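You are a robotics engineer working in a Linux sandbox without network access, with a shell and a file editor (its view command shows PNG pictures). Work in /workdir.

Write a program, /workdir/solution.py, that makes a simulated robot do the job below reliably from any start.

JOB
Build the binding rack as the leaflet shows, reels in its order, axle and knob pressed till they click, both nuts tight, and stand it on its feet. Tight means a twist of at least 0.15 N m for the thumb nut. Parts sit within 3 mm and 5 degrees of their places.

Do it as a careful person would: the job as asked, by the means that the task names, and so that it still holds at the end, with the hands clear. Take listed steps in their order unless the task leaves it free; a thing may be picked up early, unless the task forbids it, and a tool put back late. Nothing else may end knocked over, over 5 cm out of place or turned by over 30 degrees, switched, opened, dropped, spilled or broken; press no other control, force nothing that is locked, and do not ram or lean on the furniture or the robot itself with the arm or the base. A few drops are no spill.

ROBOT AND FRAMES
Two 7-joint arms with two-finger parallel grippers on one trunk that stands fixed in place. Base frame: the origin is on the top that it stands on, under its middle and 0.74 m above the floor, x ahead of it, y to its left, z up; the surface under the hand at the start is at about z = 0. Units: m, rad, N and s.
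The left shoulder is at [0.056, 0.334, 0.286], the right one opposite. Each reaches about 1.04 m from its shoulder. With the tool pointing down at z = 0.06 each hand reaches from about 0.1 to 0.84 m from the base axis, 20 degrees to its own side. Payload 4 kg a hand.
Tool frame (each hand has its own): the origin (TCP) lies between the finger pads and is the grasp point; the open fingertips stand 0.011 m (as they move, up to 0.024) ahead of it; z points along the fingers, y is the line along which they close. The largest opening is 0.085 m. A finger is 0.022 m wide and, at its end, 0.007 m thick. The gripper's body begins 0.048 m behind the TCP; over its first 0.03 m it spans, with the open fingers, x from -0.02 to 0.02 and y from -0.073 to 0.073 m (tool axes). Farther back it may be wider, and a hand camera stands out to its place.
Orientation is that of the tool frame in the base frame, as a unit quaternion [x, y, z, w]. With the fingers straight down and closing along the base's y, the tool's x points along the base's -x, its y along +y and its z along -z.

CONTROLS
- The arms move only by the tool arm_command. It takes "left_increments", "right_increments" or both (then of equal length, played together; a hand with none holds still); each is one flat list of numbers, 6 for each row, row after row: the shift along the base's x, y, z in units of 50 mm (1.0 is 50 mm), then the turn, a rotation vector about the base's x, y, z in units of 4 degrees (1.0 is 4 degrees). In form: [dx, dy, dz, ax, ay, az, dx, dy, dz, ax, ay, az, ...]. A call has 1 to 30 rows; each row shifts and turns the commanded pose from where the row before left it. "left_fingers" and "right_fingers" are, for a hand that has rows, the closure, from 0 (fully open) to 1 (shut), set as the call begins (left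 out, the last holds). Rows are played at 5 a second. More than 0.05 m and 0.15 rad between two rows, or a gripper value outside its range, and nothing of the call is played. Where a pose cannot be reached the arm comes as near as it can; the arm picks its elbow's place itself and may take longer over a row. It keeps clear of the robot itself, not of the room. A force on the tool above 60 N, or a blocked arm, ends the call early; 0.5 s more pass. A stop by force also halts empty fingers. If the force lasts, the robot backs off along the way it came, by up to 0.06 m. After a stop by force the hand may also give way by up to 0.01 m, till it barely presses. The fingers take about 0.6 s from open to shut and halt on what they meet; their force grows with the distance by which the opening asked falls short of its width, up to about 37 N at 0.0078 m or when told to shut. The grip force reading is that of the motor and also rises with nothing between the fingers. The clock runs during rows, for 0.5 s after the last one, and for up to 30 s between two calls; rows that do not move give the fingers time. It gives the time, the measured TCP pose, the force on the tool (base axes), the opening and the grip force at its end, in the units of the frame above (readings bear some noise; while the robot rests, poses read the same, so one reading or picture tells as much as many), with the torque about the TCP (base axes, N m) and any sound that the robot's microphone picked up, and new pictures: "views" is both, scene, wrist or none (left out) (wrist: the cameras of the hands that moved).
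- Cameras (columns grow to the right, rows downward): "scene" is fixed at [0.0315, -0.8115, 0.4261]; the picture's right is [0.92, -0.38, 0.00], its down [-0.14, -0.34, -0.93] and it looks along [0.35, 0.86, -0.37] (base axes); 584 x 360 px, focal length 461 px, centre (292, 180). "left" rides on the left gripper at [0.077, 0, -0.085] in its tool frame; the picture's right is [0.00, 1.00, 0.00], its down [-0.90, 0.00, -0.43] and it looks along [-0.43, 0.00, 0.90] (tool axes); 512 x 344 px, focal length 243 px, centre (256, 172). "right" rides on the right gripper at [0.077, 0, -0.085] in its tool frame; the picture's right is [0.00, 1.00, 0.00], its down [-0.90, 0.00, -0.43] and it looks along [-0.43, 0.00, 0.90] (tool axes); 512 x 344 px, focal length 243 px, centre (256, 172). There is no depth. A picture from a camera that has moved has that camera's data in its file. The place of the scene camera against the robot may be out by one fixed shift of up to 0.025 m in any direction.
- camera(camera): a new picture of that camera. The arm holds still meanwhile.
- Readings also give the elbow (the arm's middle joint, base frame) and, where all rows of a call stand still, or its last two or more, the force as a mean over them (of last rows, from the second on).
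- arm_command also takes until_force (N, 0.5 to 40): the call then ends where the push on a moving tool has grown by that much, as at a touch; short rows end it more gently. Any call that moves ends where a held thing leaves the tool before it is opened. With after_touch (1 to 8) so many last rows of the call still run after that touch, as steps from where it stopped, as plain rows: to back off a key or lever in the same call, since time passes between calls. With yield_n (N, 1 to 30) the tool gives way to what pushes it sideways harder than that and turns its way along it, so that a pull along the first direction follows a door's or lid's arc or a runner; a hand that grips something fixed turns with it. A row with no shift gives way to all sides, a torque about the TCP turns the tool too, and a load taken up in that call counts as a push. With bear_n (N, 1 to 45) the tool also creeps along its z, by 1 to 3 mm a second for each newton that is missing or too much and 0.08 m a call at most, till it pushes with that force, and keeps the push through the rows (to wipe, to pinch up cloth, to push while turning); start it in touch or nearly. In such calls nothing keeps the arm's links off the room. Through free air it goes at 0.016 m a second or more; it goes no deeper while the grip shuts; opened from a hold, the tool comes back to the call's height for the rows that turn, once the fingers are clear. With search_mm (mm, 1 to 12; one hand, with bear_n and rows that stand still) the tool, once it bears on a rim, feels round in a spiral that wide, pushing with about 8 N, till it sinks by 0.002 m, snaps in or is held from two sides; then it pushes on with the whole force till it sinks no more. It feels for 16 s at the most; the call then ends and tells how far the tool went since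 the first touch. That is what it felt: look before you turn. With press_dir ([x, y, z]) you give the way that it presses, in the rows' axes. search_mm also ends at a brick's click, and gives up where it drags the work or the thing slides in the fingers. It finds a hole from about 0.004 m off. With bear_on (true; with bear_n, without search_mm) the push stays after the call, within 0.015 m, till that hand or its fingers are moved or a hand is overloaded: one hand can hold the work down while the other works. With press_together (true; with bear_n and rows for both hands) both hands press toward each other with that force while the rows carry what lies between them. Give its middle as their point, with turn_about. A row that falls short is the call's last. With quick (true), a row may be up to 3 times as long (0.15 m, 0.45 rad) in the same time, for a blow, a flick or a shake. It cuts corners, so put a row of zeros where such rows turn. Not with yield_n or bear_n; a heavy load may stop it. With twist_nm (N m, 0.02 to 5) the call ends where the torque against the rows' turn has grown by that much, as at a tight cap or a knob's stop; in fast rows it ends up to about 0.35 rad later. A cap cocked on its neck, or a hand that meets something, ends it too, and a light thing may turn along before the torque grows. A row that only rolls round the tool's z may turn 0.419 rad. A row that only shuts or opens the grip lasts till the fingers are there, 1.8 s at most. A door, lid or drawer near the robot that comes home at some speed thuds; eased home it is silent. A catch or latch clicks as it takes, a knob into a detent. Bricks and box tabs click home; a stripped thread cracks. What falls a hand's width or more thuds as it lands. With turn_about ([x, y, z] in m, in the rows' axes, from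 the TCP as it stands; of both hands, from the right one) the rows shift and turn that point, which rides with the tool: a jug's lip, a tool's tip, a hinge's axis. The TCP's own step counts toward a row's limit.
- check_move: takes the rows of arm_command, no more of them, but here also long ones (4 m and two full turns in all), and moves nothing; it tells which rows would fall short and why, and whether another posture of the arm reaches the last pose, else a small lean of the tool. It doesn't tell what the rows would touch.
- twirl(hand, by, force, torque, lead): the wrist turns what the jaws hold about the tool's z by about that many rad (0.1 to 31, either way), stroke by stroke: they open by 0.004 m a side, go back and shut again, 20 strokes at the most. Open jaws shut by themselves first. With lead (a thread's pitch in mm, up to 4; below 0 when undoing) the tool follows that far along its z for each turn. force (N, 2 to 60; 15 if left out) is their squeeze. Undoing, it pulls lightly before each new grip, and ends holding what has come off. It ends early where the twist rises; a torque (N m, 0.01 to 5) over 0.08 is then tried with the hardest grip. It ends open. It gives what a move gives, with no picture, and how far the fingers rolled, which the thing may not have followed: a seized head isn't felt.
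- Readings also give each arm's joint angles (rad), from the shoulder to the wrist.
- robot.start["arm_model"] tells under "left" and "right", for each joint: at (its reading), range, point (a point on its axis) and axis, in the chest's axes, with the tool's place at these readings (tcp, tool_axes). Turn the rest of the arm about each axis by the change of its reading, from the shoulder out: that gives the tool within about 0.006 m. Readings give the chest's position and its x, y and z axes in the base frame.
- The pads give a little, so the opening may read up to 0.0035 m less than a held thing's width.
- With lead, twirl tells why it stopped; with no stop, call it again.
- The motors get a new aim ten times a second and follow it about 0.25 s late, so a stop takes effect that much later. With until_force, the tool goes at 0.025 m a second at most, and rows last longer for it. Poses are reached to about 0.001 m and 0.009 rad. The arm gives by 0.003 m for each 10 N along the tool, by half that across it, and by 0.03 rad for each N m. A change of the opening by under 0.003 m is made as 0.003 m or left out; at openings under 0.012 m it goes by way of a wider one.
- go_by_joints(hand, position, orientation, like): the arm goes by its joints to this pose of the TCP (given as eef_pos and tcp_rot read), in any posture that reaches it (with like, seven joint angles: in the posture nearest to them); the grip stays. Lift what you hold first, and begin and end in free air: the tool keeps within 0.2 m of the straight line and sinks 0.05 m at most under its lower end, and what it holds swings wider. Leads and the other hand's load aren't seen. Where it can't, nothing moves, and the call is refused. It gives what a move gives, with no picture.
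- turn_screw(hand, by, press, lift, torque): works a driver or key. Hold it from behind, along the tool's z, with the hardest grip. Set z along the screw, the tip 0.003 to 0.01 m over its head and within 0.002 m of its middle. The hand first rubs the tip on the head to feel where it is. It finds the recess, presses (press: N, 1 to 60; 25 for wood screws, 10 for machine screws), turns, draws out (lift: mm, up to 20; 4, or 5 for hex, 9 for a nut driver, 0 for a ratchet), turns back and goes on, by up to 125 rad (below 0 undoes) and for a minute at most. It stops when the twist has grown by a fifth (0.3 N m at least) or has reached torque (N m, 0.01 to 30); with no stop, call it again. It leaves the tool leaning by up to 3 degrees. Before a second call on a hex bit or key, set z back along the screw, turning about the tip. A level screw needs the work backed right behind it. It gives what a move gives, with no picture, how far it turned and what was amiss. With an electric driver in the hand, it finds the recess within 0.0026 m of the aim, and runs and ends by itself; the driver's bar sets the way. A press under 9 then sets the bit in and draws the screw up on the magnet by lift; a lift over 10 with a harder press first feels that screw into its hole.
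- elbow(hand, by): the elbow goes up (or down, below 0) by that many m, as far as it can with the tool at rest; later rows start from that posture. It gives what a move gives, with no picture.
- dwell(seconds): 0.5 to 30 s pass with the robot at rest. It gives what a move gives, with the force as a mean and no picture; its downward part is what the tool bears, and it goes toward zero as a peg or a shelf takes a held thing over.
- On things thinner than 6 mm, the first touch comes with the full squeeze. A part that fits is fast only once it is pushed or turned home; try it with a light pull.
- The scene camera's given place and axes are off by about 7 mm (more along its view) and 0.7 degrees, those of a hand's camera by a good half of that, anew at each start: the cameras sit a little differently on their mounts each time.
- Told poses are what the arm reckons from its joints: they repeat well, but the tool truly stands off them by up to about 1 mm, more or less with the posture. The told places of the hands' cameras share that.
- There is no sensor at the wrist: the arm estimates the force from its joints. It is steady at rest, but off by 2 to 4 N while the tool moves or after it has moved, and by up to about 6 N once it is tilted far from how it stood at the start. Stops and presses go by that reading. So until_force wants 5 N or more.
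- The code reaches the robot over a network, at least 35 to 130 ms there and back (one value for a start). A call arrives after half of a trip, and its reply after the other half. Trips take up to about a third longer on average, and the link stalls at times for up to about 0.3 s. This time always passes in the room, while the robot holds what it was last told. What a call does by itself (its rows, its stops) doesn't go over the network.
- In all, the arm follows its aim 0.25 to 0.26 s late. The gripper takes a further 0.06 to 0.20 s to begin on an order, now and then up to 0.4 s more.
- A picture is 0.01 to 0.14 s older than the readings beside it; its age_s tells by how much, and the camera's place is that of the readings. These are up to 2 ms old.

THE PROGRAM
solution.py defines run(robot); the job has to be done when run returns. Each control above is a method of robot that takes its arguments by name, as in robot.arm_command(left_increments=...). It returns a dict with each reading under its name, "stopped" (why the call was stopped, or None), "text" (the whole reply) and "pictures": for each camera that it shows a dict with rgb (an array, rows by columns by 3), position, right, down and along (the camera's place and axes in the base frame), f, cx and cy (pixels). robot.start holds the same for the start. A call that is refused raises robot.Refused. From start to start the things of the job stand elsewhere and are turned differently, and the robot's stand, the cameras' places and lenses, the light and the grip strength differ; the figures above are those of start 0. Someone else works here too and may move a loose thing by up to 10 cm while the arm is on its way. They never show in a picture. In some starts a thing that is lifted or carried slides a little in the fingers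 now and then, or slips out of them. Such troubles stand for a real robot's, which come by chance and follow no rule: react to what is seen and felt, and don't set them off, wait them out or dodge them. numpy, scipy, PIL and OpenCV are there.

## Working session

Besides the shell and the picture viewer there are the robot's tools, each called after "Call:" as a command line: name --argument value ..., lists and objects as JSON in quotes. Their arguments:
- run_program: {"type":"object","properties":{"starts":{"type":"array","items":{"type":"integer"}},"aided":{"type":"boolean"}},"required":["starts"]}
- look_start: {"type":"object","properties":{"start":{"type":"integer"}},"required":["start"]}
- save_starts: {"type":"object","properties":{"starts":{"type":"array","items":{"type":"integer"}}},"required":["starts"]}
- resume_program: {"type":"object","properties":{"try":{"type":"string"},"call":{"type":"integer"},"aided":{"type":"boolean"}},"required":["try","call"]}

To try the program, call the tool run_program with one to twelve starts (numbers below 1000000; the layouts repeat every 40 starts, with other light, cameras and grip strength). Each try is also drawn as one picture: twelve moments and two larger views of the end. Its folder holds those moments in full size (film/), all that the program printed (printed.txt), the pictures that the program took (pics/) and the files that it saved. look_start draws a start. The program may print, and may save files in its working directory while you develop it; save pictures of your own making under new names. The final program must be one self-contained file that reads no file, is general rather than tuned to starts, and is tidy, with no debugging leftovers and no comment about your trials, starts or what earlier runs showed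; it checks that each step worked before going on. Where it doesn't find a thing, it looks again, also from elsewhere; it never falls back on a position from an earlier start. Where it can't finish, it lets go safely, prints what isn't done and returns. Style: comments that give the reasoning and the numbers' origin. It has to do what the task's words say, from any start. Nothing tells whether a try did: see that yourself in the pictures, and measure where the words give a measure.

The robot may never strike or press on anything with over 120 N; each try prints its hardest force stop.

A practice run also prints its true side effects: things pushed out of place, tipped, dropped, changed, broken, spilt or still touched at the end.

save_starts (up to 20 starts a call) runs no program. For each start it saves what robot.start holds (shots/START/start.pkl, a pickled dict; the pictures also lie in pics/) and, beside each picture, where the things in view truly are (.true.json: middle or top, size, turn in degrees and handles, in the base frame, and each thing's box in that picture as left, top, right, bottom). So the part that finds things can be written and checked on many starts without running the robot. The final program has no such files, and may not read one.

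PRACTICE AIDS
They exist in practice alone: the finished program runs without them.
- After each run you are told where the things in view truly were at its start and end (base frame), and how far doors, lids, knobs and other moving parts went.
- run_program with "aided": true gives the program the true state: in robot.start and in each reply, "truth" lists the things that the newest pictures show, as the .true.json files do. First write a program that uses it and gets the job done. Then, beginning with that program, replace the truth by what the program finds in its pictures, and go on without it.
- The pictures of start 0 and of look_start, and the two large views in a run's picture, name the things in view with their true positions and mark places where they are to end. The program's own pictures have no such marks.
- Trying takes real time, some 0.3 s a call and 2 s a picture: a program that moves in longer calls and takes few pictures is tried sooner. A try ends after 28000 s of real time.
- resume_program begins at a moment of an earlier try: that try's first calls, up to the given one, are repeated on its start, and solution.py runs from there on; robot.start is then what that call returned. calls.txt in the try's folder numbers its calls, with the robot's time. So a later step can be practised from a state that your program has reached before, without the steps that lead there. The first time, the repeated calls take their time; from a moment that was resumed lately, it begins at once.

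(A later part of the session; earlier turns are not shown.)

```bash
cd /workdir && cat src/g_find.py
```

```text
# ---------------------------------------------------------------- finding things by colour
CELL = 0.002


def balanced(view):
    """The picture with the bench's grey set to 100, whatever the light and the colour cast."""
    _, saturation, bright = hsv(view.smooth[:200:4, ::4])
    grey = view.smooth[:200:4, ::4][(saturation < 0.25) & (bright > 50) & (bright < 200)]
    return view.smooth * (100 / np.median(grey, axis=0) if len(grey) > 200 else 0.85).astype(np.float32)


class Map:
    """A patch of the bench from above, at height z: the median of the views that see it.

    What stands higher shows at another place in each view, and so drops out.
    """

    def __init__(self, views, low, high, z, hiding):
        self.grid = plane_grid(np.arange(low[0], high[0], CELL), np.arange(low[1], high[1], CELL), z)
        size, hiding, layers = self.grid.shape[1::-1], spheres_of(hiding), []
        coarse = cv2.resize(self.grid, (size[0] // 4, size[1] // 4), interpolation=cv2.INTER_AREA)
        for view in views:
            layers.append(view.sample(self.grid, balanced(view)))
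            layers[-1][cv2.resize(view.sees(coarse, hiding).astype(np.float32), size) < 0.99] = np.inf
        layers = np.sort(layers, axis=0)
        count = np.isfinite(layers).sum(0, keepdims=True)
        self.seen = count[0, :, :, 0] > 0
        self.rgb = sum(np.take_along_axis(layers, k.clip(0), 0)[0] for k in ((count - 1) // 2, count // 2)) / 2
        self.rgb[~self.seen] = 100
        self.hue, self.saturation, self.bright = hsv(self.rgb)

    def mean(self, values, stencil):
        """Mean of values under a stencil laid on each cell, and the share of it that is seen."""
        def under(a):
            return cv2.filter2D(a.astype(np.float32), -1, (stencil / stencil.sum()).astype(np.float32),
                                borderType=cv2.BORDER_CONSTANT)
        share = under(self.seen)
        return under(values * self.seen) / np.maximum(share, 0.01), share

    def match(self, values, inside, outside):
        """How much more of values lies inside a shape than round it; 0 where little is seen."""
        (within, share), (around, _) = self.mean(values, inside), self.mean(values, outside)
        return (within - around) * np.clip(share / 0.8, 0, 1)

    def looks_like(self, thing):
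        """How much each cell has the colour of this thing, from 0 to 1."""
        if thing.kind in BOARDS:
            return (self.hue > 15) & (self.hue < 39) & (self.saturation > 0.3) & (self.saturation < 0.75)
        if thing.kind == 'reel':
            return has_colour(self.hue, self.saturation, thing.colour)
        return np.minimum(np.abs(np.log(self.against_bench())).max(2) / 0.35, 1)

    def against_bench(self):
        """Each cell's colour over that of the bench round it, which may lie in shadow."""
        rgb = self.rgb.clip(1, 255)
        return rgb / cv2.medianBlur(rgb.astype(np.uint8), 29)

    def peaks(self, score, least):
        """Cells of the local best scores, the best first."""
        top, cells = (score == cv2.dilate(score, np.ones((21, 21)))) & (score > least), []
        for cell in sorted(zip(*np.nonzero(top)), key=lambda cell: -score[cell]):
            if all(np.hypot(*np.subtract(cell, better)) > 10 for better in cells):
                cells.append(cell)
        return cells


def ring(inner, outer):
    reach = int(outer / CELL)
    distance = np.hypot(*np.mgrid[-reach:reach + 1, -reach:reach + 1]) * CELL
    return (distance >= inner) & (distance <= outer)


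def resting_poses(kind, fallen=False):
    """A thing's attitudes on the bench, over the origin. A fallen one has its own x up."""
    if kind in BOARDS:
        return [lying(0 * Z, yaw) for yaw in np.radians(np.arange(0, 180 if kind == 'holder' else 360, 6))]
    if not fallen:
        return [Pose()]
    radius, height, _ = TURNED[kind]
    # The axle lies on its collar and its tip.
    slope = (COLLAR_R - AXLE_R) / (AXLE_LENGTH - AXLE_STUB) * (kind == 'axle')
    side = Pose((height / 2, 0, radius + slope * height), turn(Y, -np.pi / 2 - slope))
    return [lying(0 * Z, yaw) @ side
            for yaw in np.radians(np.arange(0, 360 if kind in ONE_WAY else 180, 4 if height > 0.05 else 15))]


def flipped(pose, thing):
    """A turned part's pose with its ends swapped; what is its own x stays."""
    return pose @ Pose(thing.height * Z, turn(X, np.pi))


def find_shapes(bench, model, poses, least):
    """Places where the bench shows a thing's shape and colour: (score, thing), the best first."""
    if model.kind in BOARDS:
        shape = BOARDS[model.kind][0]
    else:
        shape = np.vstack([circle(TURNED[model.kind][0], 16, z * Z)[0] for z in (0, model.height)])
    values, reach = bench.looks_like(model), 75
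    best, best_pose = np.zeros(values.shape, np.float32), np.zeros(values.shape, int)
    for k, pose in enumerate(poses):
        corners = np.round(pose.at(shape)[:, 1::-1] / CELL + reach).astype(np.int32)
        inside = np.zeros((2 * reach + 1,) * 2, np.uint8)
        cv2.fillPoly(inside, [corners if model.kind in BOARDS else cv2.convexHull(corners)], 1)
        score = bench.match(values, inside, cv2.dilate(inside, ring(0, 0.016).astype(np.uint8)) - inside)
        best_pose[score > best] = k
        best = np.maximum(best, score)
    return [(best[cell], Thing(model.kind, poses[best_pose[cell]].moved(flat(bench.grid[cell])), model.colour))
            for cell in bench.peaks(best, least)]


def has_colour(hue, saturation, colour):
    return (np.abs(hue - REEL_HUES[colour]) < {'red': 13, 'yellow': 9}.get(colour, 25)) & (saturation > 0.3)


def find_reels(bench):
    found = []
    for colour in REEL_HUES:
        score = bench.match(has_colour(bench.hue, bench.saturation, colour), ring(0.008, 0.027), ring(0.042, 0.054))
        found += [(score[cell], Thing('reel', lying(flat(bench.grid[cell])), colour))
                  for cell in bench.peaks(score, 0.6)]
    return found


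def find_small_parts(bench):
    """Spacers, nuts and the knob: spots that differ from the bench round them.

    Against the bench, brass has at least 1.5 times as much green as blue. A spacer has
    at least 1.14 times as much red as green, and the knob is just dark.
    """
    ratio = bench.against_bench()
    score = bench.match(bench.looks_like(Thing('spacer', Pose())), ring(0, 0.011), ring(0.021, 0.029))
    tints = np.dstack([bench.mean(ratio[..., k], ring(0, 0.010))[0] for k in range(3)])
    found = []
    for cell in bench.peaks(score, 0.6):
        red, green, blue = tints[cell]
        if green > 1.35 * blue or green < 0.75:
            kind = 'nut' if green > 1.35 * blue else 'spacer' if red > 1.075 * green else 'knob'
            found.append((score[cell], Thing(kind, lying(flat(bench.grid[cell])))))
    return found


def find_leaflet(views, corner):
    """Slide the sheet's border along the wall ahead till it is white inside and darker outside."""
    places = plane_grid(corner[0] - np.arange(0.15, 0.30, 0.006),
                        corner[1] - np.arange(0.2, BENCH_WIDTH - 0.2, 0.006)).reshape(-1, 3)
    points, out = border(SHEET_SHAPE, 0.03)
    score = np.zeros(len(places))
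    for view in views:
        white = balanced(view).min(2)
        inside, outside = (view.sample(places[:, None] + SHEET.at(points + k * out), white) for k in (-0.007, 0.007))
        score += np.clip(inside - outside, -40, 40).mean(1)
    return Thing('leaflet', lying(places[score.argmax()]))


def read_leaflet(views, leaflet):
    """The reels' colours in their order, or None if the views leave any doubt."""
    sheet, colours = leaflet.pose @ SHEET, list(REEL_HUES)
    spots = sheet.at(np.array(LEAFLET_REELS)[:, None] + [(0, y, 0) for y in (-0.006, 0, 0.006)])
    votes = np.zeros((4, 4))
    for view in views:
        hue, saturation, _ = hsv(view.sample(spots, balanced(view)))
        seen = view.sees(spots) & (sheet.local(view.camera.p)[2] > 0.1)
        for k, colour in enumerate(colours):
            votes[:, k] += (seen & has_colour(hue, saturation + 0.05, colour)).sum(1)
    first, second = np.sort(votes)[:, :-3:-1].T
    if len(set(votes.argmax(1))) == 4 and (first >= 3 + 2 * second).all():
        return [colours[k] for k in votes.argmax(1)]
    return None


def support(views, thing, scene):
    """The share of a thing's outline that lies on edges just where it is thought to be."""
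    with supposing(thing, thing.pose):
        count, share = fit(views, [thing], scene, play=ON_BENCH.clip(max=0.001), reaches=(2.5,))[0]
    return share * min(1, count / 12)


def room_taken(thing, others, gap=0.0):
    """Whether a thing would stand where one of these things, or sets of spheres, is."""
    own = spheres_of([thing, *thing.riders])
    cloud = np.vstack([o if isinstance(o, np.ndarray) else o.balls() for o in others] + [np.zeros((0, 4))])
    apart = np.linalg.norm(own[:, None, :3] - cloud[:, :3], axis=2) - own[:, 3:] - cloud[:, 3]
    return bool((apart < gap).any())


def detect(views, low, high, kinds, known, robot_parts, least=0.55):
    """Things of these kinds that stand on the bench between two corners, besides the known.

    Colour proposes them; they count once their outline fits. The likeliest come first.
    """
    tall = [t for t in known if t.height > 0.05 or t.kind in ('frame', 'leaflet')]
    proposals = []
    if kinds & {'cheek', 'holder', 'reel'}:
        bench = Map(views, low, high, 0.015, tall)
        proposals += find_reels(bench) if 'reel' in kinds else []
        for kind in sorted(kinds & {'cheek', 'holder'}):
            proposals += find_shapes(bench, Thing(kind, Pose()), resting_poses(kind), 0.66)
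    if kinds & {'spacer', 'nut', 'knob'}:
        proposals += find_small_parts(Map(views, low, high, 0.008, tall))
    found = {}
    for score, thing in sorted(proposals, key=lambda proposal: -proposal[0]):
        if not room_taken(thing, [*known, *found, robot_parts], -0.012):
            count, share = fit(views, [thing], known, reaches=(6, 4, 3, 2))[0]
            if count >= 12 and share >= least:
                found[thing] = score * share
    return sorted(found, key=lambda thing: -found[thing])


class Sighting:
    """Where a missing thing seems to be, with a score from 0 to 1."""

    def __init__(self, score, thing, askew):
        self.score, self.askew = score, askew
        self.carrier, self.seat, self.middle = thing.carrier, thing.seat, thing.middle

    def near(self, others, distance=0.015):
        return any(np.linalg.norm(self.middle - other.middle) < distance for other in others)


def distinct(sightings):
    """The best sighting at each place, the best first."""
    kept = []
    for sighting in sorted(sightings, key=lambda sighting: -sighting.score):
        if not sighting.near(kept):
            kept.append(sighting)
    return kept


class Search:
    """Looks for one missing thing between two corners, besides the known ones.

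    It may have been moved, or have fallen and ended in any attitude, on or against anything.
    """

    # Ranges of hue, saturation and brightness (the bench has 100); the second is for glare.
    BROWN = [((-10, 0.18, 0), (25, 1, 92)), ((-20, 0.1, 0), (20, 1, 110))]
    LOOKS = {'spacer': BROWN, 'sleeve': BROWN, 'knob': [((-60, 0, 0), (360, 0.3, 62))],
             'nut': [((25, 0.58, 20), (65, 1, np.inf)), ((37, 0.35, 20), (65, 1, np.inf))]}

    def __init__(self, views, low, high, thing, known, robot_parts):
        self.views, self.low, self.high, self.thing = views, low, high, thing
        # Whatever moved the thing may have moved its neighbours too.
        for near in known:
            inside = ((near.middle > (*low, 0)) & (near.middle < (*high, 0.12))).all()
            if inside and not near.carrier and near.kind != 'leaflet':
                near.lost = refit(views, near, known) is False
        self.known = [t for t in known if not (t.carrier or t).lost]
        self.cloud = np.vstack([spheres_of(self.known), robot_parts])
        self.masks = [self.mask(view) for view in views if thing.kind in TURNED]

    def mask(self, view):
        """Where a picture has the thing's colour, with bores and glints filled in."""
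        colours = np.dstack(list(hsv(balanced(view))))
        if self.thing.kind == 'axle':
            mask = self.streaks(view)
        elif self.thing.kind == 'reel':
            mask = has_colour(colours[..., 0], colours[..., 1], self.thing.colour)
        else:
            mask = np.any([((colours >= low) & (colours <= high)).all(2) for low, high in self.LOOKS[self.thing.kind]], 0)
        return np.pad(cv2.morphologyEx(mask.astype(np.float32), cv2.MORPH_CLOSE, np.ones((7, 7)))[1:-1, 1:-1], 1)

    def streaks(self, view):
        """Steel has no colour of its own. It shows as a narrow mark on the bench that no known thing accounts for."""
        rgb = balanced(view).clip(8, 255)
        around = cv2.medianBlur(rgb.astype(np.uint8), 21)
        _, saturation, bright = hsv(around)
        bench = cv2.erode(((saturation < 0.3) & (bright > 30)).astype(np.uint8), np.ones((7, 7)))
        depths = view.camera.local(self.cloud[:, :3])[:, 2]
        for pixel, radius, depth in zip(view.project(self.cloud[:, :3]), self.cloud[:, 3], depths):
            if depth > 0.05:
                cv2.circle(bench, pixel.round().astype(int).tolist(), round(view.f * radius / depth) + 3, 0, -1)
        marked = cv2.blur(np.abs(np.log(rgb / around)).max(2), (3, 3)) > 0.12
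        return marked & (bench > 0)

    def votes(self, spheres):
        """For each sphere, how many views see its near side, and how many of those show the thing's colour there."""
        middles, radii = spheres[:, :3], spheres[:, 3:]
        seen = np.array([view.sees(middles + radii * unit(view.camera.p - middles), self.cloud) for view in self.views])
        shows = np.array([view.sample(middles[None], mask)[0] > 0.5 for view, mask in zip(self.views, self.masks)])
        return seen.sum(0), (seen & shows).sum(0)

    def slide_to_collar(self):
        """Shift the fallen axle along itself to where a brass band crosses it; gives how plain that is, from 0 to 1."""
        pose, shifts, marks = self.thing.pose, np.arange(-0.03, 0.0305, 0.001), []
        for view in self.views:
            rim = [COLLAR_R * level(heading(pose.local(view.camera.p)) + a) for a in np.linspace(-0.5, 0.5, 5)]
            points = pose.at(np.outer(shifts + AXLE_STUB + COLLAR_H / 2, Z)[:, None] + rim)
            colours = np.log(view.sample(points).clip(10))
            # The band differs from the shaft 5 mm to either side, and has less blue against its green.
            steps = colours[5:-5] - np.array([colours[:-10], colours[10:]])
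            mark = (np.linalg.norm(steps, axis=3) + 2 * (steps[..., 1] - steps[..., 2])).min(0)
            marks.append((mark * view.sees(points[5:-5], self.cloud)).mean(1))
        # In the two views that show it best, a collar comes to 0.5 or more and a bare end to under 0.3.
        marks = np.sort(marks, axis=0)[-2:].mean(0)
        self.thing.pose = pose @ Pose(shifts[5 + marks.argmax()] * Z)
        return np.interp(marks.max(), (0.2, 0.5), (0, 1))

    def rate(self, play, reaches):
        """Fit the thing from where it is; gives how well its outline and colour show there, from 0 to 1."""
        thing, score = self.thing, 1.0
        if thing.kind == 'axle' and thing.fallen:
            fit(self.views, [thing], self.known, play, reaches=reaches)
            score, reaches = 0.7 + 0.3 * self.slide_to_collar(), (3, 2)
        count, share = fit(self.views, [thing], self.known + thing.riders, play, reaches=reaches)[0]
        if self.masks:
            seen, coloured = self.votes(thing.balls())
            score *= 0.5 + min(coloured.sum() / max(seen.sum(), 1), 0.5)
        return score * share * min(count / 20, 1)

    def seated(self, carrier, seat):
        """A sighting for the thing on one of its seats."""
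        thing, before = self.thing, (self.thing.carrier, self.thing.seat)
        thing.put_on(carrier, seat)
        refit(self.views, carrier, self.known)
        with supposing(thing, thing.pose):
            score = self.rate(ON_BENCH.clip(max=0.001), (3, 2))
        sighting = Sighting(score, thing, False)
        thing.put_on(*before)
        return sighting

    def loose(self, guesses, play):
        """Sightings, fitted from these poses, in which the thing could lie at rest."""
        thing, found, free = self.thing, [], play is ANYHOW
        for pose, reaches in itertools.product(guesses, ((4, 3, 2), (10, 6, 4, 3, 2))):
            with supposing(thing, pose):
                # With all that freedom, an outline has to fit clearly better to count.
                score = self.rate(play, reaches) - 0.1 * free
                if thing.kind in TURNED and thing.kind not in ONE_WAY and thing.pose.R[2, 2] < -0.5:
                    thing.pose = flipped(thing.pose, thing)
                lowest = (cores(thing.balls()) @ (0, 0, 1, -1)).min()
                if lowest > -0.002 and not room_taken(thing, [cores(self.cloud)], -0.004):
                    propless = free and not room_taken(thing, [self.cloud], 0.004)
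                    found.append(Sighting(score - 0.15 * propless, thing, free or lowest > 0.009))
        return found

    def ground(self, points, below):
        """The height of what lies under each of some points, of all that is lower than below."""
        cloud = self.cloud[self.cloud[:, 2] < below]
        under = np.linalg.norm(points[:, None, :2] - cloud[:, :2], axis=2) < cloud[:, 3]
        return (under * (cloud[:, 2] + cloud[:, 3] - 0.0015)).max(1, initial=0)

    def rested(self, pose, fallen):
        """The upright or fallen attitude that is nearest to a pose, on the bench under its middle."""
        thing, rests = self.thing, resting_poses(self.thing.kind, fallen)
        rests += [flipped(rest, thing) for rest in rests if thing.kind != 'axle']
        return max(rests, key=lambda rest: rest.R[:, 2] @ pose.R[:, 2]).moved(flat(pose.at(thing.height / 2 * Z)))

    def on_bench(self):
        """Poses, upright or fallen, in which the bench shows about the thing's shape."""
        thing, poses = self.thing, []
        bench = Map(self.views, self.low, self.high, min(TURNED.get(thing.kind, [BOARD])[0], 0.015), self.known)
        for fallen in {'axle': [True]}.get(thing.kind, [False] + [True] * (thing.kind in TURNED)):
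            for _, found in find_shapes(bench, thing, resting_poses(thing.kind, fallen), 0.25)[:5]:
                # Its shape does not tell its ends apart; its outline does.
                poses.append(found.pose)
                if thing.kind in ONE_WAY:
                    poses.append(self.rested(flipped(found.pose, thing), fallen))
        return poses

    def propped(self, pose):
        """A level pose of a long part, tilted to rest as low as it can on what it lies across."""
        half, axis = self.thing.height / 2, pose.R[:, 2]
        middle, along, slopes = pose.at(half * Z), np.linspace(-half, half, 41), np.linspace(-0.4, 0.4, 161)
        lifts = (self.ground(middle + np.outer(along, axis), 0.03) - np.outer(slopes, along)).max(1)
        return Pose(middle + lifts.min() * Z, swing(axis, axis + slopes[lifts.argmin()] * Z)) @ pose.moved(-middle)

    def coloured_points(self):
        """Points 4 mm apart, on the bench or on something, that have the thing's colour in most
        views that see them. A fourth column has a weight, which is 1 where all those views agree."""
        tree, found = cKDTree(self.cloud[:, :3]), [np.zeros((0, 4))]
        size = max(2 * TURNED[self.thing.kind][0], 0.7 * self.thing.height)
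        for z in np.arange(0.002, TIP_Z + 0.02, 0.004):
            grid = plane_grid(*(np.arange(*ends, 0.004) for ends in zip(self.low, self.high)), z)
            points = grid[sum(view.sample(grid, mask) for view, mask in zip(self.views, self.masks)) > 1.5]
            distance, nearest = tree.query(points)
            gap = distance - self.cloud[nearest, 3]
            points = points[(gap > 0) & (np.minimum(gap, z) < size)][:20000]
            if len(points):
                seen, coloured = self.votes(balls(points, 0))
                share = coloured / np.maximum(seen, 1)
                found.append(np.column_stack([points, share ** 3])[(coloured >= 2) & (share > 0.6)])
        return np.vstack(found)

    def anywhere(self):
        """Poses in which the thing covers the most coloured points, at up to five places.

        Pairs of points suggest its middle and its axis. A short part is tried in all
        attitudes. A long one may show only in part, so it is also tried from either end.
        """
        (radius, height, _), rng = TURNED[self.thing.kind], np.random.default_rng(0)
        attitudes = [Z] + [unit(level(a) + up * Z) for up, step, end in ((1, 60, 360), (0, 45, 180))
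                           for a in np.radians(np.arange(0, end, step))]
        left, poses = self.coloured_points(), []
        left = left[::1 + len(left) // 4000]
        for _ in range(5):
            if len(left) < 8:
                break
            points, weights = left[:, :3], left[:, 3]
            a, b = rng.choice(points, (2, 50000), p=weights / weights.sum())
            pairs = np.flatnonzero(np.linalg.norm(a - b, axis=1) < max(height, radius))[:800]
            offsets, axes = points - (a + b)[pairs, None] / 2, unit((a - b)[pairs] + 1e-6 * Z)
            along = np.einsum('npi,ni->np', offsets, axes)
            across = np.sqrt(np.maximum((offsets ** 2).sum(2) - along ** 2, 0))
            beyond = np.maximum(np.abs(along) - max(height / 2, radius), across - radius)
            k = ((beyond < 0) @ weights).argmax()
            middle = np.average(points, 0, weights * (beyond[k] < 0.002))
            if height > 0.05:
                ends = np.percentile((points[beyond[k] < 0] - middle) @ axes[k], (1, 99))
                tries = [(middle + shift * axes[k], axes[k]) for shift in (0, *(ends + (height / 2, -height / 2)))]
            else:
                tries = [(middle, axis) for axis in attitudes]
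            poses += [Pose(point - height / 2 * axis, swing(Z, axis + 1e-6 * X)) for point, axis in tries]
            left = left[beyond[k] > 0.008]
        return poses + [flipped(pose, self.thing) for pose in poses if self.thing.kind in ONE_WAY]

    def levelled(self, sighting):
        """The upright and the fallen pose nearest to a sighting, on the bench or on what is under it."""
        heights = {0, *self.ground(sighting.middle[None], sighting.middle[2] - 0.008)}
        return [self.rested(sighting.seat, fallen).raised(z) for fallen in (False, True) for z in heights]

    def sightings(self, places, hints=()):
        """Where the thing may be, the best first.

        places are likely ones, as (carrier or None, seat), and hints are sightings from other views.
        """
        thing = self.thing
        seated = [self.seated(*place) for place in places if place[0]]
        guesses = [seat for carrier, seat in places if not carrier] + self.on_bench()
        found = self.loose(guesses + [hint.seat for hint in hints if not hint.askew], ON_BENCH)
        if all(sighting.score < 0.85 for sighting in seated + found) and thing.kind not in ('frame', 'holder'):
            guesses += [self.propped(pose) for pose in guesses if thing.height > 0.05 and abs(pose.R[2, 2]) < 0.5]
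            guesses += [hint.seat for hint in hints] + (self.anywhere() if self.masks else [])
            free = distinct(self.loose(guesses, ANYHOW))[:3]
            found += free + self.loose([pose for one in free if thing.kind in TURNED for pose in self.levelled(one)], ON_BENCH)
        # What seems to lie loose right at one of the seats does sit there.
        for sighting in found:
            if sighting.near(seated, 0.006):
                nearest = min(seated, key=lambda one: np.linalg.norm(one.middle - sighting.middle))
                nearest.score = max(nearest.score, sighting.score)
        return [sighting for sighting in distinct(seated + found) if sighting.score > least_share(thing) - 0.1]


def identify(views, corner, robot_parts):
    """All things of the job in a set of views, or None; calibrates the cameras on the way."""
    low, high = corner - (BENCH_DEPTH, BENCH_WIDTH), corner - 0.005
    leaflet = find_leaflet(views, corner)
    fit(views, [leaflet], [], reaches=(10, 6, 4))
    large = detect(views, low, high, {'reel', 'cheek', 'holder'}, [leaflet], robot_parts, least=0)
    if sorted(t.name for t in large) != sorted(['cheek', 'cheek', 'holder'] + [c + ' reel' for c in REEL_HUES]):
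        return None
    fit(views, large, large + [leaflet], reaches=(8, 6, 4, 3), calibrate=True)
    if fit(views, [leaflet], [], play=ON_BENCH.clip(min=0.002), reaches=(5, 3, 2))[0][1] < 0.5:
        return None
    # Of the two cheeks, the frame is the one with rods.
    frame = max((t for t in large if t.kind == 'cheek'), key=lambda cheek: sum(
        support(views, Thing('rod', cheek.pose @ Pose(rod)), [leaflet]) for rod in RODS))
    frame.kind = frame.name = 'frame'
    # The holder's board looks the same both ways round; the parts on it do not.
    holder = next(t for t in large if t.kind == 'holder')
    holder.pose = max((holder.pose @ lying(0 * Z, yaw) for yaw in (0, np.pi)), key=lambda pose: sum(
        support(views, Thing(kind, pose @ seat), [leaflet]) for kind, seat in HOLDER_SEATS))
    for kind, seat in HOLDER_SEATS:
        Thing(kind, seat).put_on(holder, seat)
    things = [leaflet] + large + holder.riders
    found = detect(views, low, high, {'spacer', 'nut', 'knob'}, things, robot_parts)
    small = [t for kind, count in SMALL_PARTS.items() for t in [t for t in found if t.kind == kind][:count]]
    if len(small) < sum(SMALL_PARTS.values()):
        return None
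    fit(views, large + small, things + small, reaches=(4, 3, 2, 2), calibrate=True)
    return things + small
```

```bash
cd /workdir && cat src/c_things.py src/d_view.py src/f_fit.py
```

```text
# ------------------------------------------------------------------ the things on the bench
def circle(radius, count, middle=(0, 0, 0)):
    """Points of a level circle, and their outward normals."""
    normals = np.array([level(a) for a in (np.arange(count) + 0.5) * 2 * np.pi / count])
    return middle + radius * normals, normals


def border(corners, spacing):
    """Points along a level, anticlockwise polygon, clear of its corners, and their normals."""
    points, normals = [], []
    for a, b in zip(corners, np.roll(corners, -1, axis=0)):
        count = max(1, int(np.linalg.norm(b - a) / spacing))
        points += [a + (b - a) * share for share in (np.arange(count) + 1) / (count + 1)]
        normals += [np.cross(unit(b - a), Z)] * count
    return np.array(points), np.array(normals)


def cylinder_outline(eye, radius, bottom, top, roundings=(0, 0)):
    """The silhouette of an upright cylinder: points, tangents and directions out of it."""
    rim, normals = circle(radius, 12 + int(radius / 0.001))
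    faces_eye = ((eye - rim) * normals).sum(1) > 0
    points, tangents, out = [], [], []
    for z, up, rounding in zip((bottom, top), (-1, 1), roundings):
        # It runs along a rim where just one of the two faces there shows.
        shows = faces_eye != (up * (eye[2] - z) > 0)
        tangents.append(np.cross(Z, normals[shows]))
        out.append(normals[shows] + up * Z)
        # On a rounded rim, it runs where the ray grazes the rounding.
        core = rim[shows] + z * Z - rounding * out[-1]
        grazed = unit(np.cross(tangents[-1], core - eye))
        points.append(core + rounding * grazed * np.sign((grazed * out[-1]).sum(1, keepdims=True)))
    if np.hypot(*eye[:2]) > 1.5 * radius:
        zs = line([bottom], [top], 0.005)[1:-1]
        for sign in (-1, 1):
            normal = level(heading(eye) + sign * np.arccos(radius / np.hypot(*eye[:2])))
            points.append(radius * normal + zs * Z)
            tangents.append(np.tile(Z, (len(zs), 1)))
            out.append(np.tile(normal, (len(zs), 1)))
    return np.vstack(points), np.vstack(tangents), np.vstack(out)


CHEEK_SHAPE = np.array(
    [(-STEM_HALF, BAR_TOP, 0), (-BAR_HALF, BAR_TOP, 0), (-BAR_HALF, FOOT, 0), (BAR_HALF, FOOT, 0),
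     (BAR_HALF, BAR_TOP, 0), (STEM_HALF, BAR_TOP, 0)]
    + [(STEM_HALF * np.cos(a), STEM_TOP * np.sin(a), 0) for a in np.linspace(0, np.pi, 13)])
HOLDER_SHAPE = np.array([(-1, -1, 0), (1, -1, 0), (1, 1, 0), (-1, 1, 0)]) * [*HOLDER_HALF, 0]
# The sheet's own frame (x to the right, y up the page) on its stand, which faces along -x.
SHEET = Pose((0, 0, 0.007), np.column_stack([-Y, turn(Y, -LEAFLET_SLOPE) @ X, turn(Y, -LEAFLET_SLOPE) @ Z]))
SHEET_SHAPE = np.array([(-0.5, 0, 0), (0.5, 0, 0), (0.5, 1, 0), (-0.5, 1, 0)]) * [LEAFLET_W, LEAFLET_H, 0]
BOARDS = {'frame': (CHEEK_SHAPE, BOARD), 'cheek': (CHEEK_SHAPE, BOARD), 'holder': (HOLDER_SHAPE, HOLDER_H)}
HOLES = {'frame': [(0 * Z, 0.0042)], 'cheek': [(0 * Z, 0.006)] + [(rod, 0.0038) for rod in RODS], 'holder': []}
AXLE_PIECES = [(COLLAR_R, AXLE_STUB, AXLE_STUB + COLLAR_H), (AXLE_R, AXLE_STUB + COLLAR_H, AXLE_LENGTH)]
HOLDER_SEATS = [('axle', Pose((SOCKET_X, 0, HOLDER_H - AXLE_STUB)))] + [
    ('sleeve', Pose((x, 0, HOLDER_H))) for x in PEG_XS]
SMALL_PARTS = {'spacer': 5, 'nut': 2, 'knob': 1}
ONE_WAY = ('axle', 'knob')       # the other turned parts go on with either end first


@functools.cache
def own_balls(kind):
    """Spheres that fill a thing, in its own frame."""
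    if kind == 'leaflet':
        # The sheet rises from its foot along x; its stand fills the room behind it.
        sheet = [SHEET.at((x, y, -0.010)) for y in np.linspace(0.008, LEAFLET_H - 0.008, 14)
                 for x in np.linspace(-1, 1, 19) * (LEAFLET_W / 2 - 0.01)]
        stand = [(x, y, z) for y in (-0.195, 0.195) for z in np.arange(0.015, 0.24, 0.028)
                 for x in np.arange(0.04 + z / np.tan(LEAFLET_SLOPE), 0.21, 0.028)]
        return balls(sheet + stand, 0.018)
    if kind == 'holder':
        (x, y), pegs = HOLDER_HALF, [(x, 0, z) for x in PEG_XS for z in np.arange(0.02, PEG_TOP, 0.006)]
        return np.vstack([slab_balls(-x, x, -y, y, HOLDER_H), balls(pegs, 0.004)])
    if kind in BOARDS:
        rods = [balls(line(rod + BOARD * Z, rod + (TIP_Z - 0.002) * Z, 0.006), ROD_R + 0.0005)
                for rod in RODS if kind == 'frame']
        return np.vstack([slab_balls(-BAR_HALF, BAR_HALF, FOOT, BAR_TOP, BOARD),
                          slab_balls(-STEM_HALF, STEM_HALF, BAR_TOP - 0.01, STEM_TOP, BOARD)] + rods)
    radius, height, _ = TURNED[kind]
    if height > 3 * radius:
        return balls(line(0.6 * radius * Z, (height - 0.6 * radius) * Z, radius), 1.08 * radius)
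    r = min(height / 2, 0.008)
    return np.vstack([balls(circle(radius - r, int(4 * radius / r), z * Z)[0], r + 0.001)
                      for z in np.unique([r, height / 2, height - r])]
                     + [balls(height / 2 * Z, min(radius, height / 2))])


class Thing:
    """A part, the holder or the leaflet. Its origin is on its underside, with z up.

    A thing that sits on another one rides with it: its seat is then its pose on that carrier.
    """

    def __init__(self, kind, pose, colour=None):
        self.kind, self.colour = kind, colour
        self.name = f'{colour} {kind}' if colour else kind
        self.carrier, self.seat, self.riders = None, pose, []
        self.lost = False            # it is not where the pose says
        self.askew = False           # it leans on something, or lies on top of it
        self.mishaps = 0             # how much has gone wrong since it was last taken
        self.rescues = 0             # how often it was reached for in an awkward spot
        self.turned = 0.0            # how far a nut has been screwed on
        self.gripped = None          # the fingers' opening when they took it

    @property
    def pose(self):
        return self.carrier.pose @ self.seat if self.carrier else self.seat

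    @pose.setter
    def pose(self, pose):
        self.seat = self.carrier.pose.inverse() @ pose if self.carrier else pose

    def put_on(self, carrier, seat):
        """Make it a rider of a carrier, or (None) a loose thing again."""
        if self.carrier:
            self.carrier.riders.remove(self)
        if carrier:
            carrier.riders.append(self)
        self.carrier, self.seat = carrier, seat

    @property
    def height(self):
        return {**BOARDS, **TURNED, 'leaflet': (0, 0)}[self.kind][1]

    @property
    def middle(self):
        return self.pose.at((0, (FOOT + STEM_TOP) / 2 * (self.kind in ('frame', 'cheek')), self.height / 2))

    @property
    def fallen(self):
        return abs(self.pose.R[2, 2]) < 0.5

    def balls(self):
        own = own_balls(self.kind)
        return balls(self.pose.at(own[:, :3]), own[:, 3])

    def boxes(self, pose):
        """Boxes round it and its riders, for it standing at this pose."""
        if self.kind in BOARDS:
            top = TIP_Z if self.kind == 'frame' else BOARD
            own = [box(-BAR_HALF, BAR_HALF, FOOT, BAR_TOP, 0, BOARD, pose),
                   box(-STEM_HALF, STEM_HALF, BAR_TOP, STEM_TOP, 0, BOARD, pose)]
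            own += [box(x - ROD_R, x + ROD_R, y - ROD_R, y + ROD_R, 0, top, pose) for x, y, _ in RODS]
        else:
            # Two crossed boxes hug a round part better than one.
            r = TURNED[self.kind][0]
            own = [box(-r, r, -0.7 * r, 0.7 * r, 0, self.height, pose),
                   box(-0.7 * r, 0.7 * r, -r, r, 0, self.height, pose)]
        return own + [b for rider in self.riders for b in rider.boxes(pose @ rider.seat)]

    def outline(self, eye):
        """The edges that show from eye: points, tangents and directions out of the thing."""
        pose = self.pose
        eye = pose.local(eye)
        if self.kind == 'leaflet':
            points, out = border(SHEET_SHAPE, 0.01)
            points, tangents, out = SHEET.at(points), np.cross(Z, out) @ SHEET.R.T, out @ SHEET.R.T
        elif self.kind in BOARDS:
            # A board's sides lie in shade or in light, so only its top face has sure edges.
            points, out = border(BOARDS[self.kind][0], 0.005)
            for middle, radius in HOLES[self.kind] * (not self.riders and not self.carrier):
                rim, normals = circle(radius, 10, middle)
                points, out = np.vstack([points, rim]), np.vstack([out, -normals])
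            points = points + self.height * Z * (eye[2] > 0)
            tangents = np.cross(Z, out)
        else:
            pieces = AXLE_PIECES if self.kind == 'axle' else [
                (TURNED[self.kind][0], 0, self.height, ROUNDINGS.get(self.kind, (0, 0)))]
            points, tangents, out = map(np.vstack, zip(*(cylinder_outline(eye, *p) for p in pieces)))
            if self.kind == 'reel':
                # The tape is wound narrower than the flanges, so only their rims count.
                rims = tangents[:, 2] == 0
                points, tangents, out = points[rims], tangents[rims], out[rims]
            if self.kind == 'axle' and not self.fallen:
                # The shaft hides the far part of the collar. Its own sides, steel against
                # grey, are too vague to outvote the collar, so only their ends count.
                behind = (points @ flat(eye) < 0) & (np.abs(points @ level(heading(eye) + np.pi / 2)) < 0.007)
                up = points[:, 2] - AXLE_STUB - COLLAR_H
                keep = np.where(up > 0, (up < 0.03) | (points[:, 2] > AXLE_LENGTH - 0.015), ~behind)
                points, tangents, out = points[keep], tangents[keep], out[keep]
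        return pose.at(points), tangents @ pose.R.T, out @ pose.R.T


def spheres_of(things):
    return np.vstack([thing.balls() for thing in things] + [np.zeros((0, 4))])


@contextlib.contextmanager
def supposing(thing, pose):
    """Think of a thing as being somewhere else for a moment."""
    seat, thing.pose = thing.seat, pose
    try:
        yield
    finally:
        thing.seat = seat


# ------------------------------------------------------------------------------- pictures
class View:
    """One picture, with the camera's true pose and what hides parts of it.

    mount is this camera's error on its mount (shift and turn in its own axes). It is shared
    between the camera's views, so calibrating it corrects them all.
    """

    def __init__(self, picture, mount, tool, opening, robot_parts):
        self.rgb = picture['rgb']
        self.smooth = cv2.GaussianBlur(self.rgb.astype(np.float32), (0, 0), 0.7)
        axes = np.array([picture['right'], picture['down'], picture['along']]).T
        self.told = Pose(picture['position'], Rotation.from_matrix(axes).as_matrix())
        self.f, self.centre = picture['f'], np.array([picture['cx'], picture['cy']]) - 0.5
        self.mount, self.tool, self.opening, self.robot_parts = mount, tool, opening, robot_parts

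    @property
    def camera(self):
        return self.told @ Pose(self.mount[:3], from_rotvec(self.mount[3:]))

    def project(self, points):
        local = self.camera.local(points)
        return self.centre + self.f * local[..., :2] / np.maximum(local[..., 2:], 1e-3)

    def at_height(self, pixels, z):
        """Where the rays through these pixels meet a level plane."""
        camera, pixels = self.camera, np.asarray(pixels, float)
        rays = np.concatenate([(pixels - self.centre) / self.f, np.ones_like(pixels[..., :1])], -1) @ camera.R.T
        return camera.p + rays * (z - camera.p[2]) / np.minimum(rays[..., 2:], -1e-3)

    def sample(self, points, image=None):
        """Colours at a two-dimensional array of points."""
        return read(self.smooth if image is None else image, self.project(points))

    def sees(self, points, blockers=None, border=3):
        """Which points are in the picture and not behind the fingers, the robot or blockers."""
        shape, points = np.shape(points)[:-1], np.reshape(points, (-1, 3))
        pixels, eye = self.project(points), self.camera.p
        seen = ((pixels > border) & (pixels < np.array(self.rgb.shape[1::-1]) - 1 - border)).all(1)
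        inside = np.flatnonzero(seen)
        start = self.tool.local(eye)
        span = self.tool.local(points[inside]) - start
        span[np.abs(span) < 1e-9] = 1e-9
        for pose, half in hand_boxes(self.opening)[:5]:
            a, b = (pose.p - half - 0.0015 - start) / span, (pose.p + half + 0.0015 - start) / span
            enter, leave = np.minimum(a, b).max(1), np.maximum(a, b).min(1)
            seen[inside[(enter < leave) & (enter < 1) & (leave > 0)]] = False
        spheres = self.robot_parts if blockers is None else np.vstack([self.robot_parts, blockers])
        rays, to_spheres = (points[inside] - eye).astype(np.float32), (spheres[:, :3] - eye).astype(np.float32)
        lengths = np.linalg.norm(rays, axis=1, keepdims=True)
        along = rays / lengths @ to_spheres.T
        limit = np.sqrt(np.maximum((to_spheres ** 2).sum(1) - spheres[:, 3] ** 2, 0)).astype(np.float32)
        seen[inside[((along > limit) & (along < lengths)).any(1)]] = False
        return seen.reshape(shape)


def read(image, pixels):
    pixels = np.clip(pixels, -1e4, 1e4).astype(np.float32)
    return cv2.remap(image, pixels[..., 0], pixels[..., 1], cv2.INTER_LINEAR, borderMode=cv2.BORDER_REPLICATE)


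def plane_grid(xs, ys, z=0.0):
    """Points of a level grid: x along the rows' index, y along the columns'."""
    return np.stack([*np.meshgrid(xs, ys, indexing='ij'), np.full((len(xs), len(ys)), z)], -1)


def hsv(colours):
    """Hue in degrees (red lies at 0, from -60 up), saturation and brightness."""
    colours = np.asarray(colours, np.float32)
    h, s, v = cv2.cvtColor(colours.reshape(-1, 1, 3), cv2.COLOR_RGB2HSV).reshape(-1, 3).T
    return (a.reshape(colours.shape[:-1]) for a in (np.where(h > 315, h - 360, h), s, v))


def find_corner(views):
    """x of the wall ahead and y of the wall on the left (None where not seen).

    Both run along the base's axes, and show as lines where grey bench meets brown panelling.
    """
    cell = 0.005
    xs, ys = np.arange(-0.1, 0.9, cell), np.arange(-0.7, 0.95, cell)
    grid, votes = plane_grid(xs, ys), [np.zeros(len(xs)), np.zeros(len(ys))]
    for view in views:
        hue, saturation, bright = hsv(view.sample(grid))
        seen = view.sees(grid)
        bench = seen & (saturation < 0.35) & (bright > 30)
        wall = seen & (saturation > 0.55) & (hue > 5) & (hue < 42)
        for axis in (0, 1):
            edge = np.all([np.roll(bench, k, axis) for k in (1, 3, 6)]
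                          + [np.roll(wall, -k, axis) for k in (1, 3, 6, 15)], axis=0)
            votes[axis] += edge.sum(1 - axis)
    corner = []
    for values, count, least in zip((xs, ys), votes, (0.6, 0.36)):
        count = np.convolve(count * (values > least) * (values < values[-16]), [1, 1, 1], 'same')
        corner.append(values[count.argmax()] if count.max() > 20 else None)
    return corner


# --------------------------------------------------------- measuring things by their edges
# How far a thing may be from where it is thought to be: shifts (m) and turns (rad).
ON_BENCH = np.array([0.02, 0.02, 1e-5, 1e-5, 1e-5, 0.2])
ANYHOW = np.array([0.01, 0.01, 0.01, 0.4, 0.4, 0.4])
MOUNT_PLAY = np.array([0.004, 0.004, 0.008, 0.007, 0.007, 0.007])


def find_edges(view, points, tangents, out, reach):
    """Search across each outline point for the sharpest change of colour.

    Gives how far outward it lies (px), its contrast, and how many pixels the outline
    would move outward for a shift of the point along each axis.
    """
    camera = view.camera
    local = camera.local(points)
    slope = view.f / local[:, 2, None, None] * (
        camera.R.T[:2] - (local[:, :2] / local[:, 2:])[:, :, None] * camera.R.T[2])
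    along = unit(np.einsum('nij,nj->ni', slope, tangents))
    normals = along[:, ::-1] * (1, -1)
    normals *= np.sign(np.einsum('ni,nij,nj->n', normals, slope, out))[:, None]
    steps = np.arange(-reach - 0.75, reach + 0.76, 0.25)
    across = view.project(points)[:, None] + steps[:, None] * normals[:, None]
    profile = sum(read(view.smooth, across + k * along[:, None]) for k in (-1, 0, 1)) / 3
    change = np.linalg.norm(profile[:, 6:] - profile[:, :-6], axis=2)
    steps = steps[3:-3]
    best = (change * np.exp(-0.5 * (steps / reach) ** 2)).argmax(1)
    # The middle of the peak's upper half is steadier than its very top.
    peak = change[np.arange(len(best)), best]
    mass = np.maximum(change - 0.6 * peak[:, None], 0) * (np.abs(steps - steps[best, None]) <= 1.5) + 1e-9
    contrast = peak * ((best > 0) & (best < len(steps) - 1))
    return mass @ steps / mass.sum(1), contrast, np.einsum('ni,nij->nj', normals, slope)


def pad_outline(view):
    """The far edges and the tips of the finger pads, in the form of Thing.outline."""
    tip, half = finger_reach(view.opening) - 0.0004, FINGER_HALF - 0.0002
    edges = [(line((-half, y, tip - 0.005), (-half, y, tip - 0.026), 0.003), Z, -X) for y in (-1, 1)]
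    edges += [(line((-0.007, y, tip), (0.007, y, tip), 0.002), X, Z) for y in (-1, 1)]
    points, tangents, out = (np.vstack([np.broadcast_to(edge[k], edge[0].shape) for edge in edges])
                             for k in range(3))
    return view.tool.at(points * (1, view.opening / 2, 1)), tangents @ view.tool.R.T, out @ view.tool.R.T


def fit(views, things, scene, play=ON_BENCH, tool=None, reaches=(8, 5, 3, 2, 2), calibrate=False):
    """Move things, with their riders, till their outlines lie on the edges in the views.

    scene is all that may hide them. play says how freely each thing moves along and about
    the base's axes, or those of the tool that holds it. With calibrate, the cameras' mounts
    are fitted too: far things tell their turn, and the hand's own pads their shift. Gives
    for each thing the number of outline points in view, and the share that lie on an edge.
    """
    axes = tool.R if tool else np.eye(3)
    pivots = [tool.p if tool else thing.middle for thing in things]
    spheres = {t: t.balls() for t in scene if not t.lost}
    pieces = [(k, piece, np.vstack([np.zeros((0, 4))] + [
                  spheres[t] for t in spheres if t not in (piece, piece.carrier)]))
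              for k, thing in enumerate(things) for piece in [thing, *thing.riders]]
    pieces += [(-1, None, None)] * calibrate
    mounts = list({id(view.mount): view.mount for view in views}.values()) if calibrate else []
    # Blur makes outlines look a little wide or narrow: a seventh unknown for each thing.
    spread = np.concatenate([np.append(play, 0.5)] * len(things) + [MOUNT_PLAY] * len(mounts))
    total = np.concatenate([np.zeros(7 * len(things))] + mounts)

    def equations(view, reach, k, piece, hiding):
        """Gains, misses, weights and owners for a piece of thing k in one view; k = -1 is the pads."""
        camera = view.camera
        edges = pad_outline(view) if k < 0 else piece.outline(camera.p)
        seen = slice(None) if k < 0 else view.sees(edges[0], hiding, border=reach + 2)
        points, tangents, out = (a[seen] for a in edges)
        if len(points) < 4:
            return None
        miss, contrast, gain = find_edges(view, points, tangents, out, reach * (2 if k < 0 else 1))
        J = np.zeros((len(points), len(total)))
        if k >= 0:
            J[:, 7 * k:7 * k + 7] = np.hstack(
                [gain @ axes, np.cross(points - pivots[k], gain) @ axes, np.ones((len(points), 1))])
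            miss = miss - total[7 * k + 6]
        for m, mount in enumerate(mounts):
            if mount is view.mount:
                J[:, 7 * len(things) + 6 * m:][:, :6] = -np.hstack(
                    [gain @ camera.R, np.cross(points - camera.p, gain) @ camera.R])
        # An edge counts as met within 0.8 px, or close up within the 0.5 mm that parts are true to.
        slack = np.maximum(0.8, 0.0005 * np.linalg.norm(gain, axis=1))
        return J, miss, slack, np.clip((contrast - 3) / 12, 0, 1), np.full(len(points), k)

    for reach in reaches:
        parts = list(filter(None, (equations(view, reach, *piece) for view in views for piece in pieces)))
        if not parts:
            return [(0, 0.0)] * len(things)
        J, miss, slack, weight, owner = map(np.concatenate, zip(*parts))
        step = np.zeros(len(total))
        for scale in np.geomspace(reach, 0.2 * reach, 6):
            robust = weight / (1 + ((miss - J @ step) / scale) ** 2)
            step = np.linalg.solve(J.T @ (robust[:, None] * J) + np.diag(spread ** -2),
                                   J.T @ (robust * miss) - total / spread ** 2)
        total += step
        for k, (thing, pivot) in enumerate(zip(things, pivots)):
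            shift, spin = axes @ step[7 * k:7 * k + 3], from_rotvec(axes @ step[7 * k + 3:7 * k + 6])
            thing.pose = Pose(pivot + shift, spin) @ thing.pose.moved(-pivot)
            pivots[k] = pivot + shift
        for m, mount in enumerate(mounts):
            mount += step[7 * len(things) + 6 * m:][:6]
    on_edge = (np.abs(miss - J @ step) < slack) & (weight > 0.25)
    return [((owner == k).sum(), on_edge[owner == k].sum() / max((owner == k).sum(), 1))
            for k in range(len(things))]


def least_share(thing):
    """How much of a thing's outline has to be found. On a crowded frame, parts shade each other's edges."""
    return 0.45 if len(thing.riders) > 5 else 0.55


def refit(views, thing, scene, guesses=None, tool=None):
    """Correct one thing's pose, if most of its outline is found; None if too little is in view.

    guesses are (pose to set out from, play, by how much it has to beat those before it).
    A wide search can latch onto a neighbour's edge and a narrow one fall short, so each
    guess gets several.
    """
    before = best = thing.pose
    best_share, most = 0, 0
    for (pose, play, lead), reaches in itertools.product(
            guesses or [(before, ON_BENCH, 0.07)], ((3, 2, 2), (6, 4, 3, 2), (10, 6, 4, 3, 2))):
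        thing.pose = pose
        count, share = fit(views, [thing], scene, play, tool, reaches)[0]
        most = max(most, count)
        if count >= 8 and share > max(least_share(thing), best_share + lead):
            best, best_share = thing.pose, share
    thing.pose = best
    return best is not before if most >= 8 else None
```

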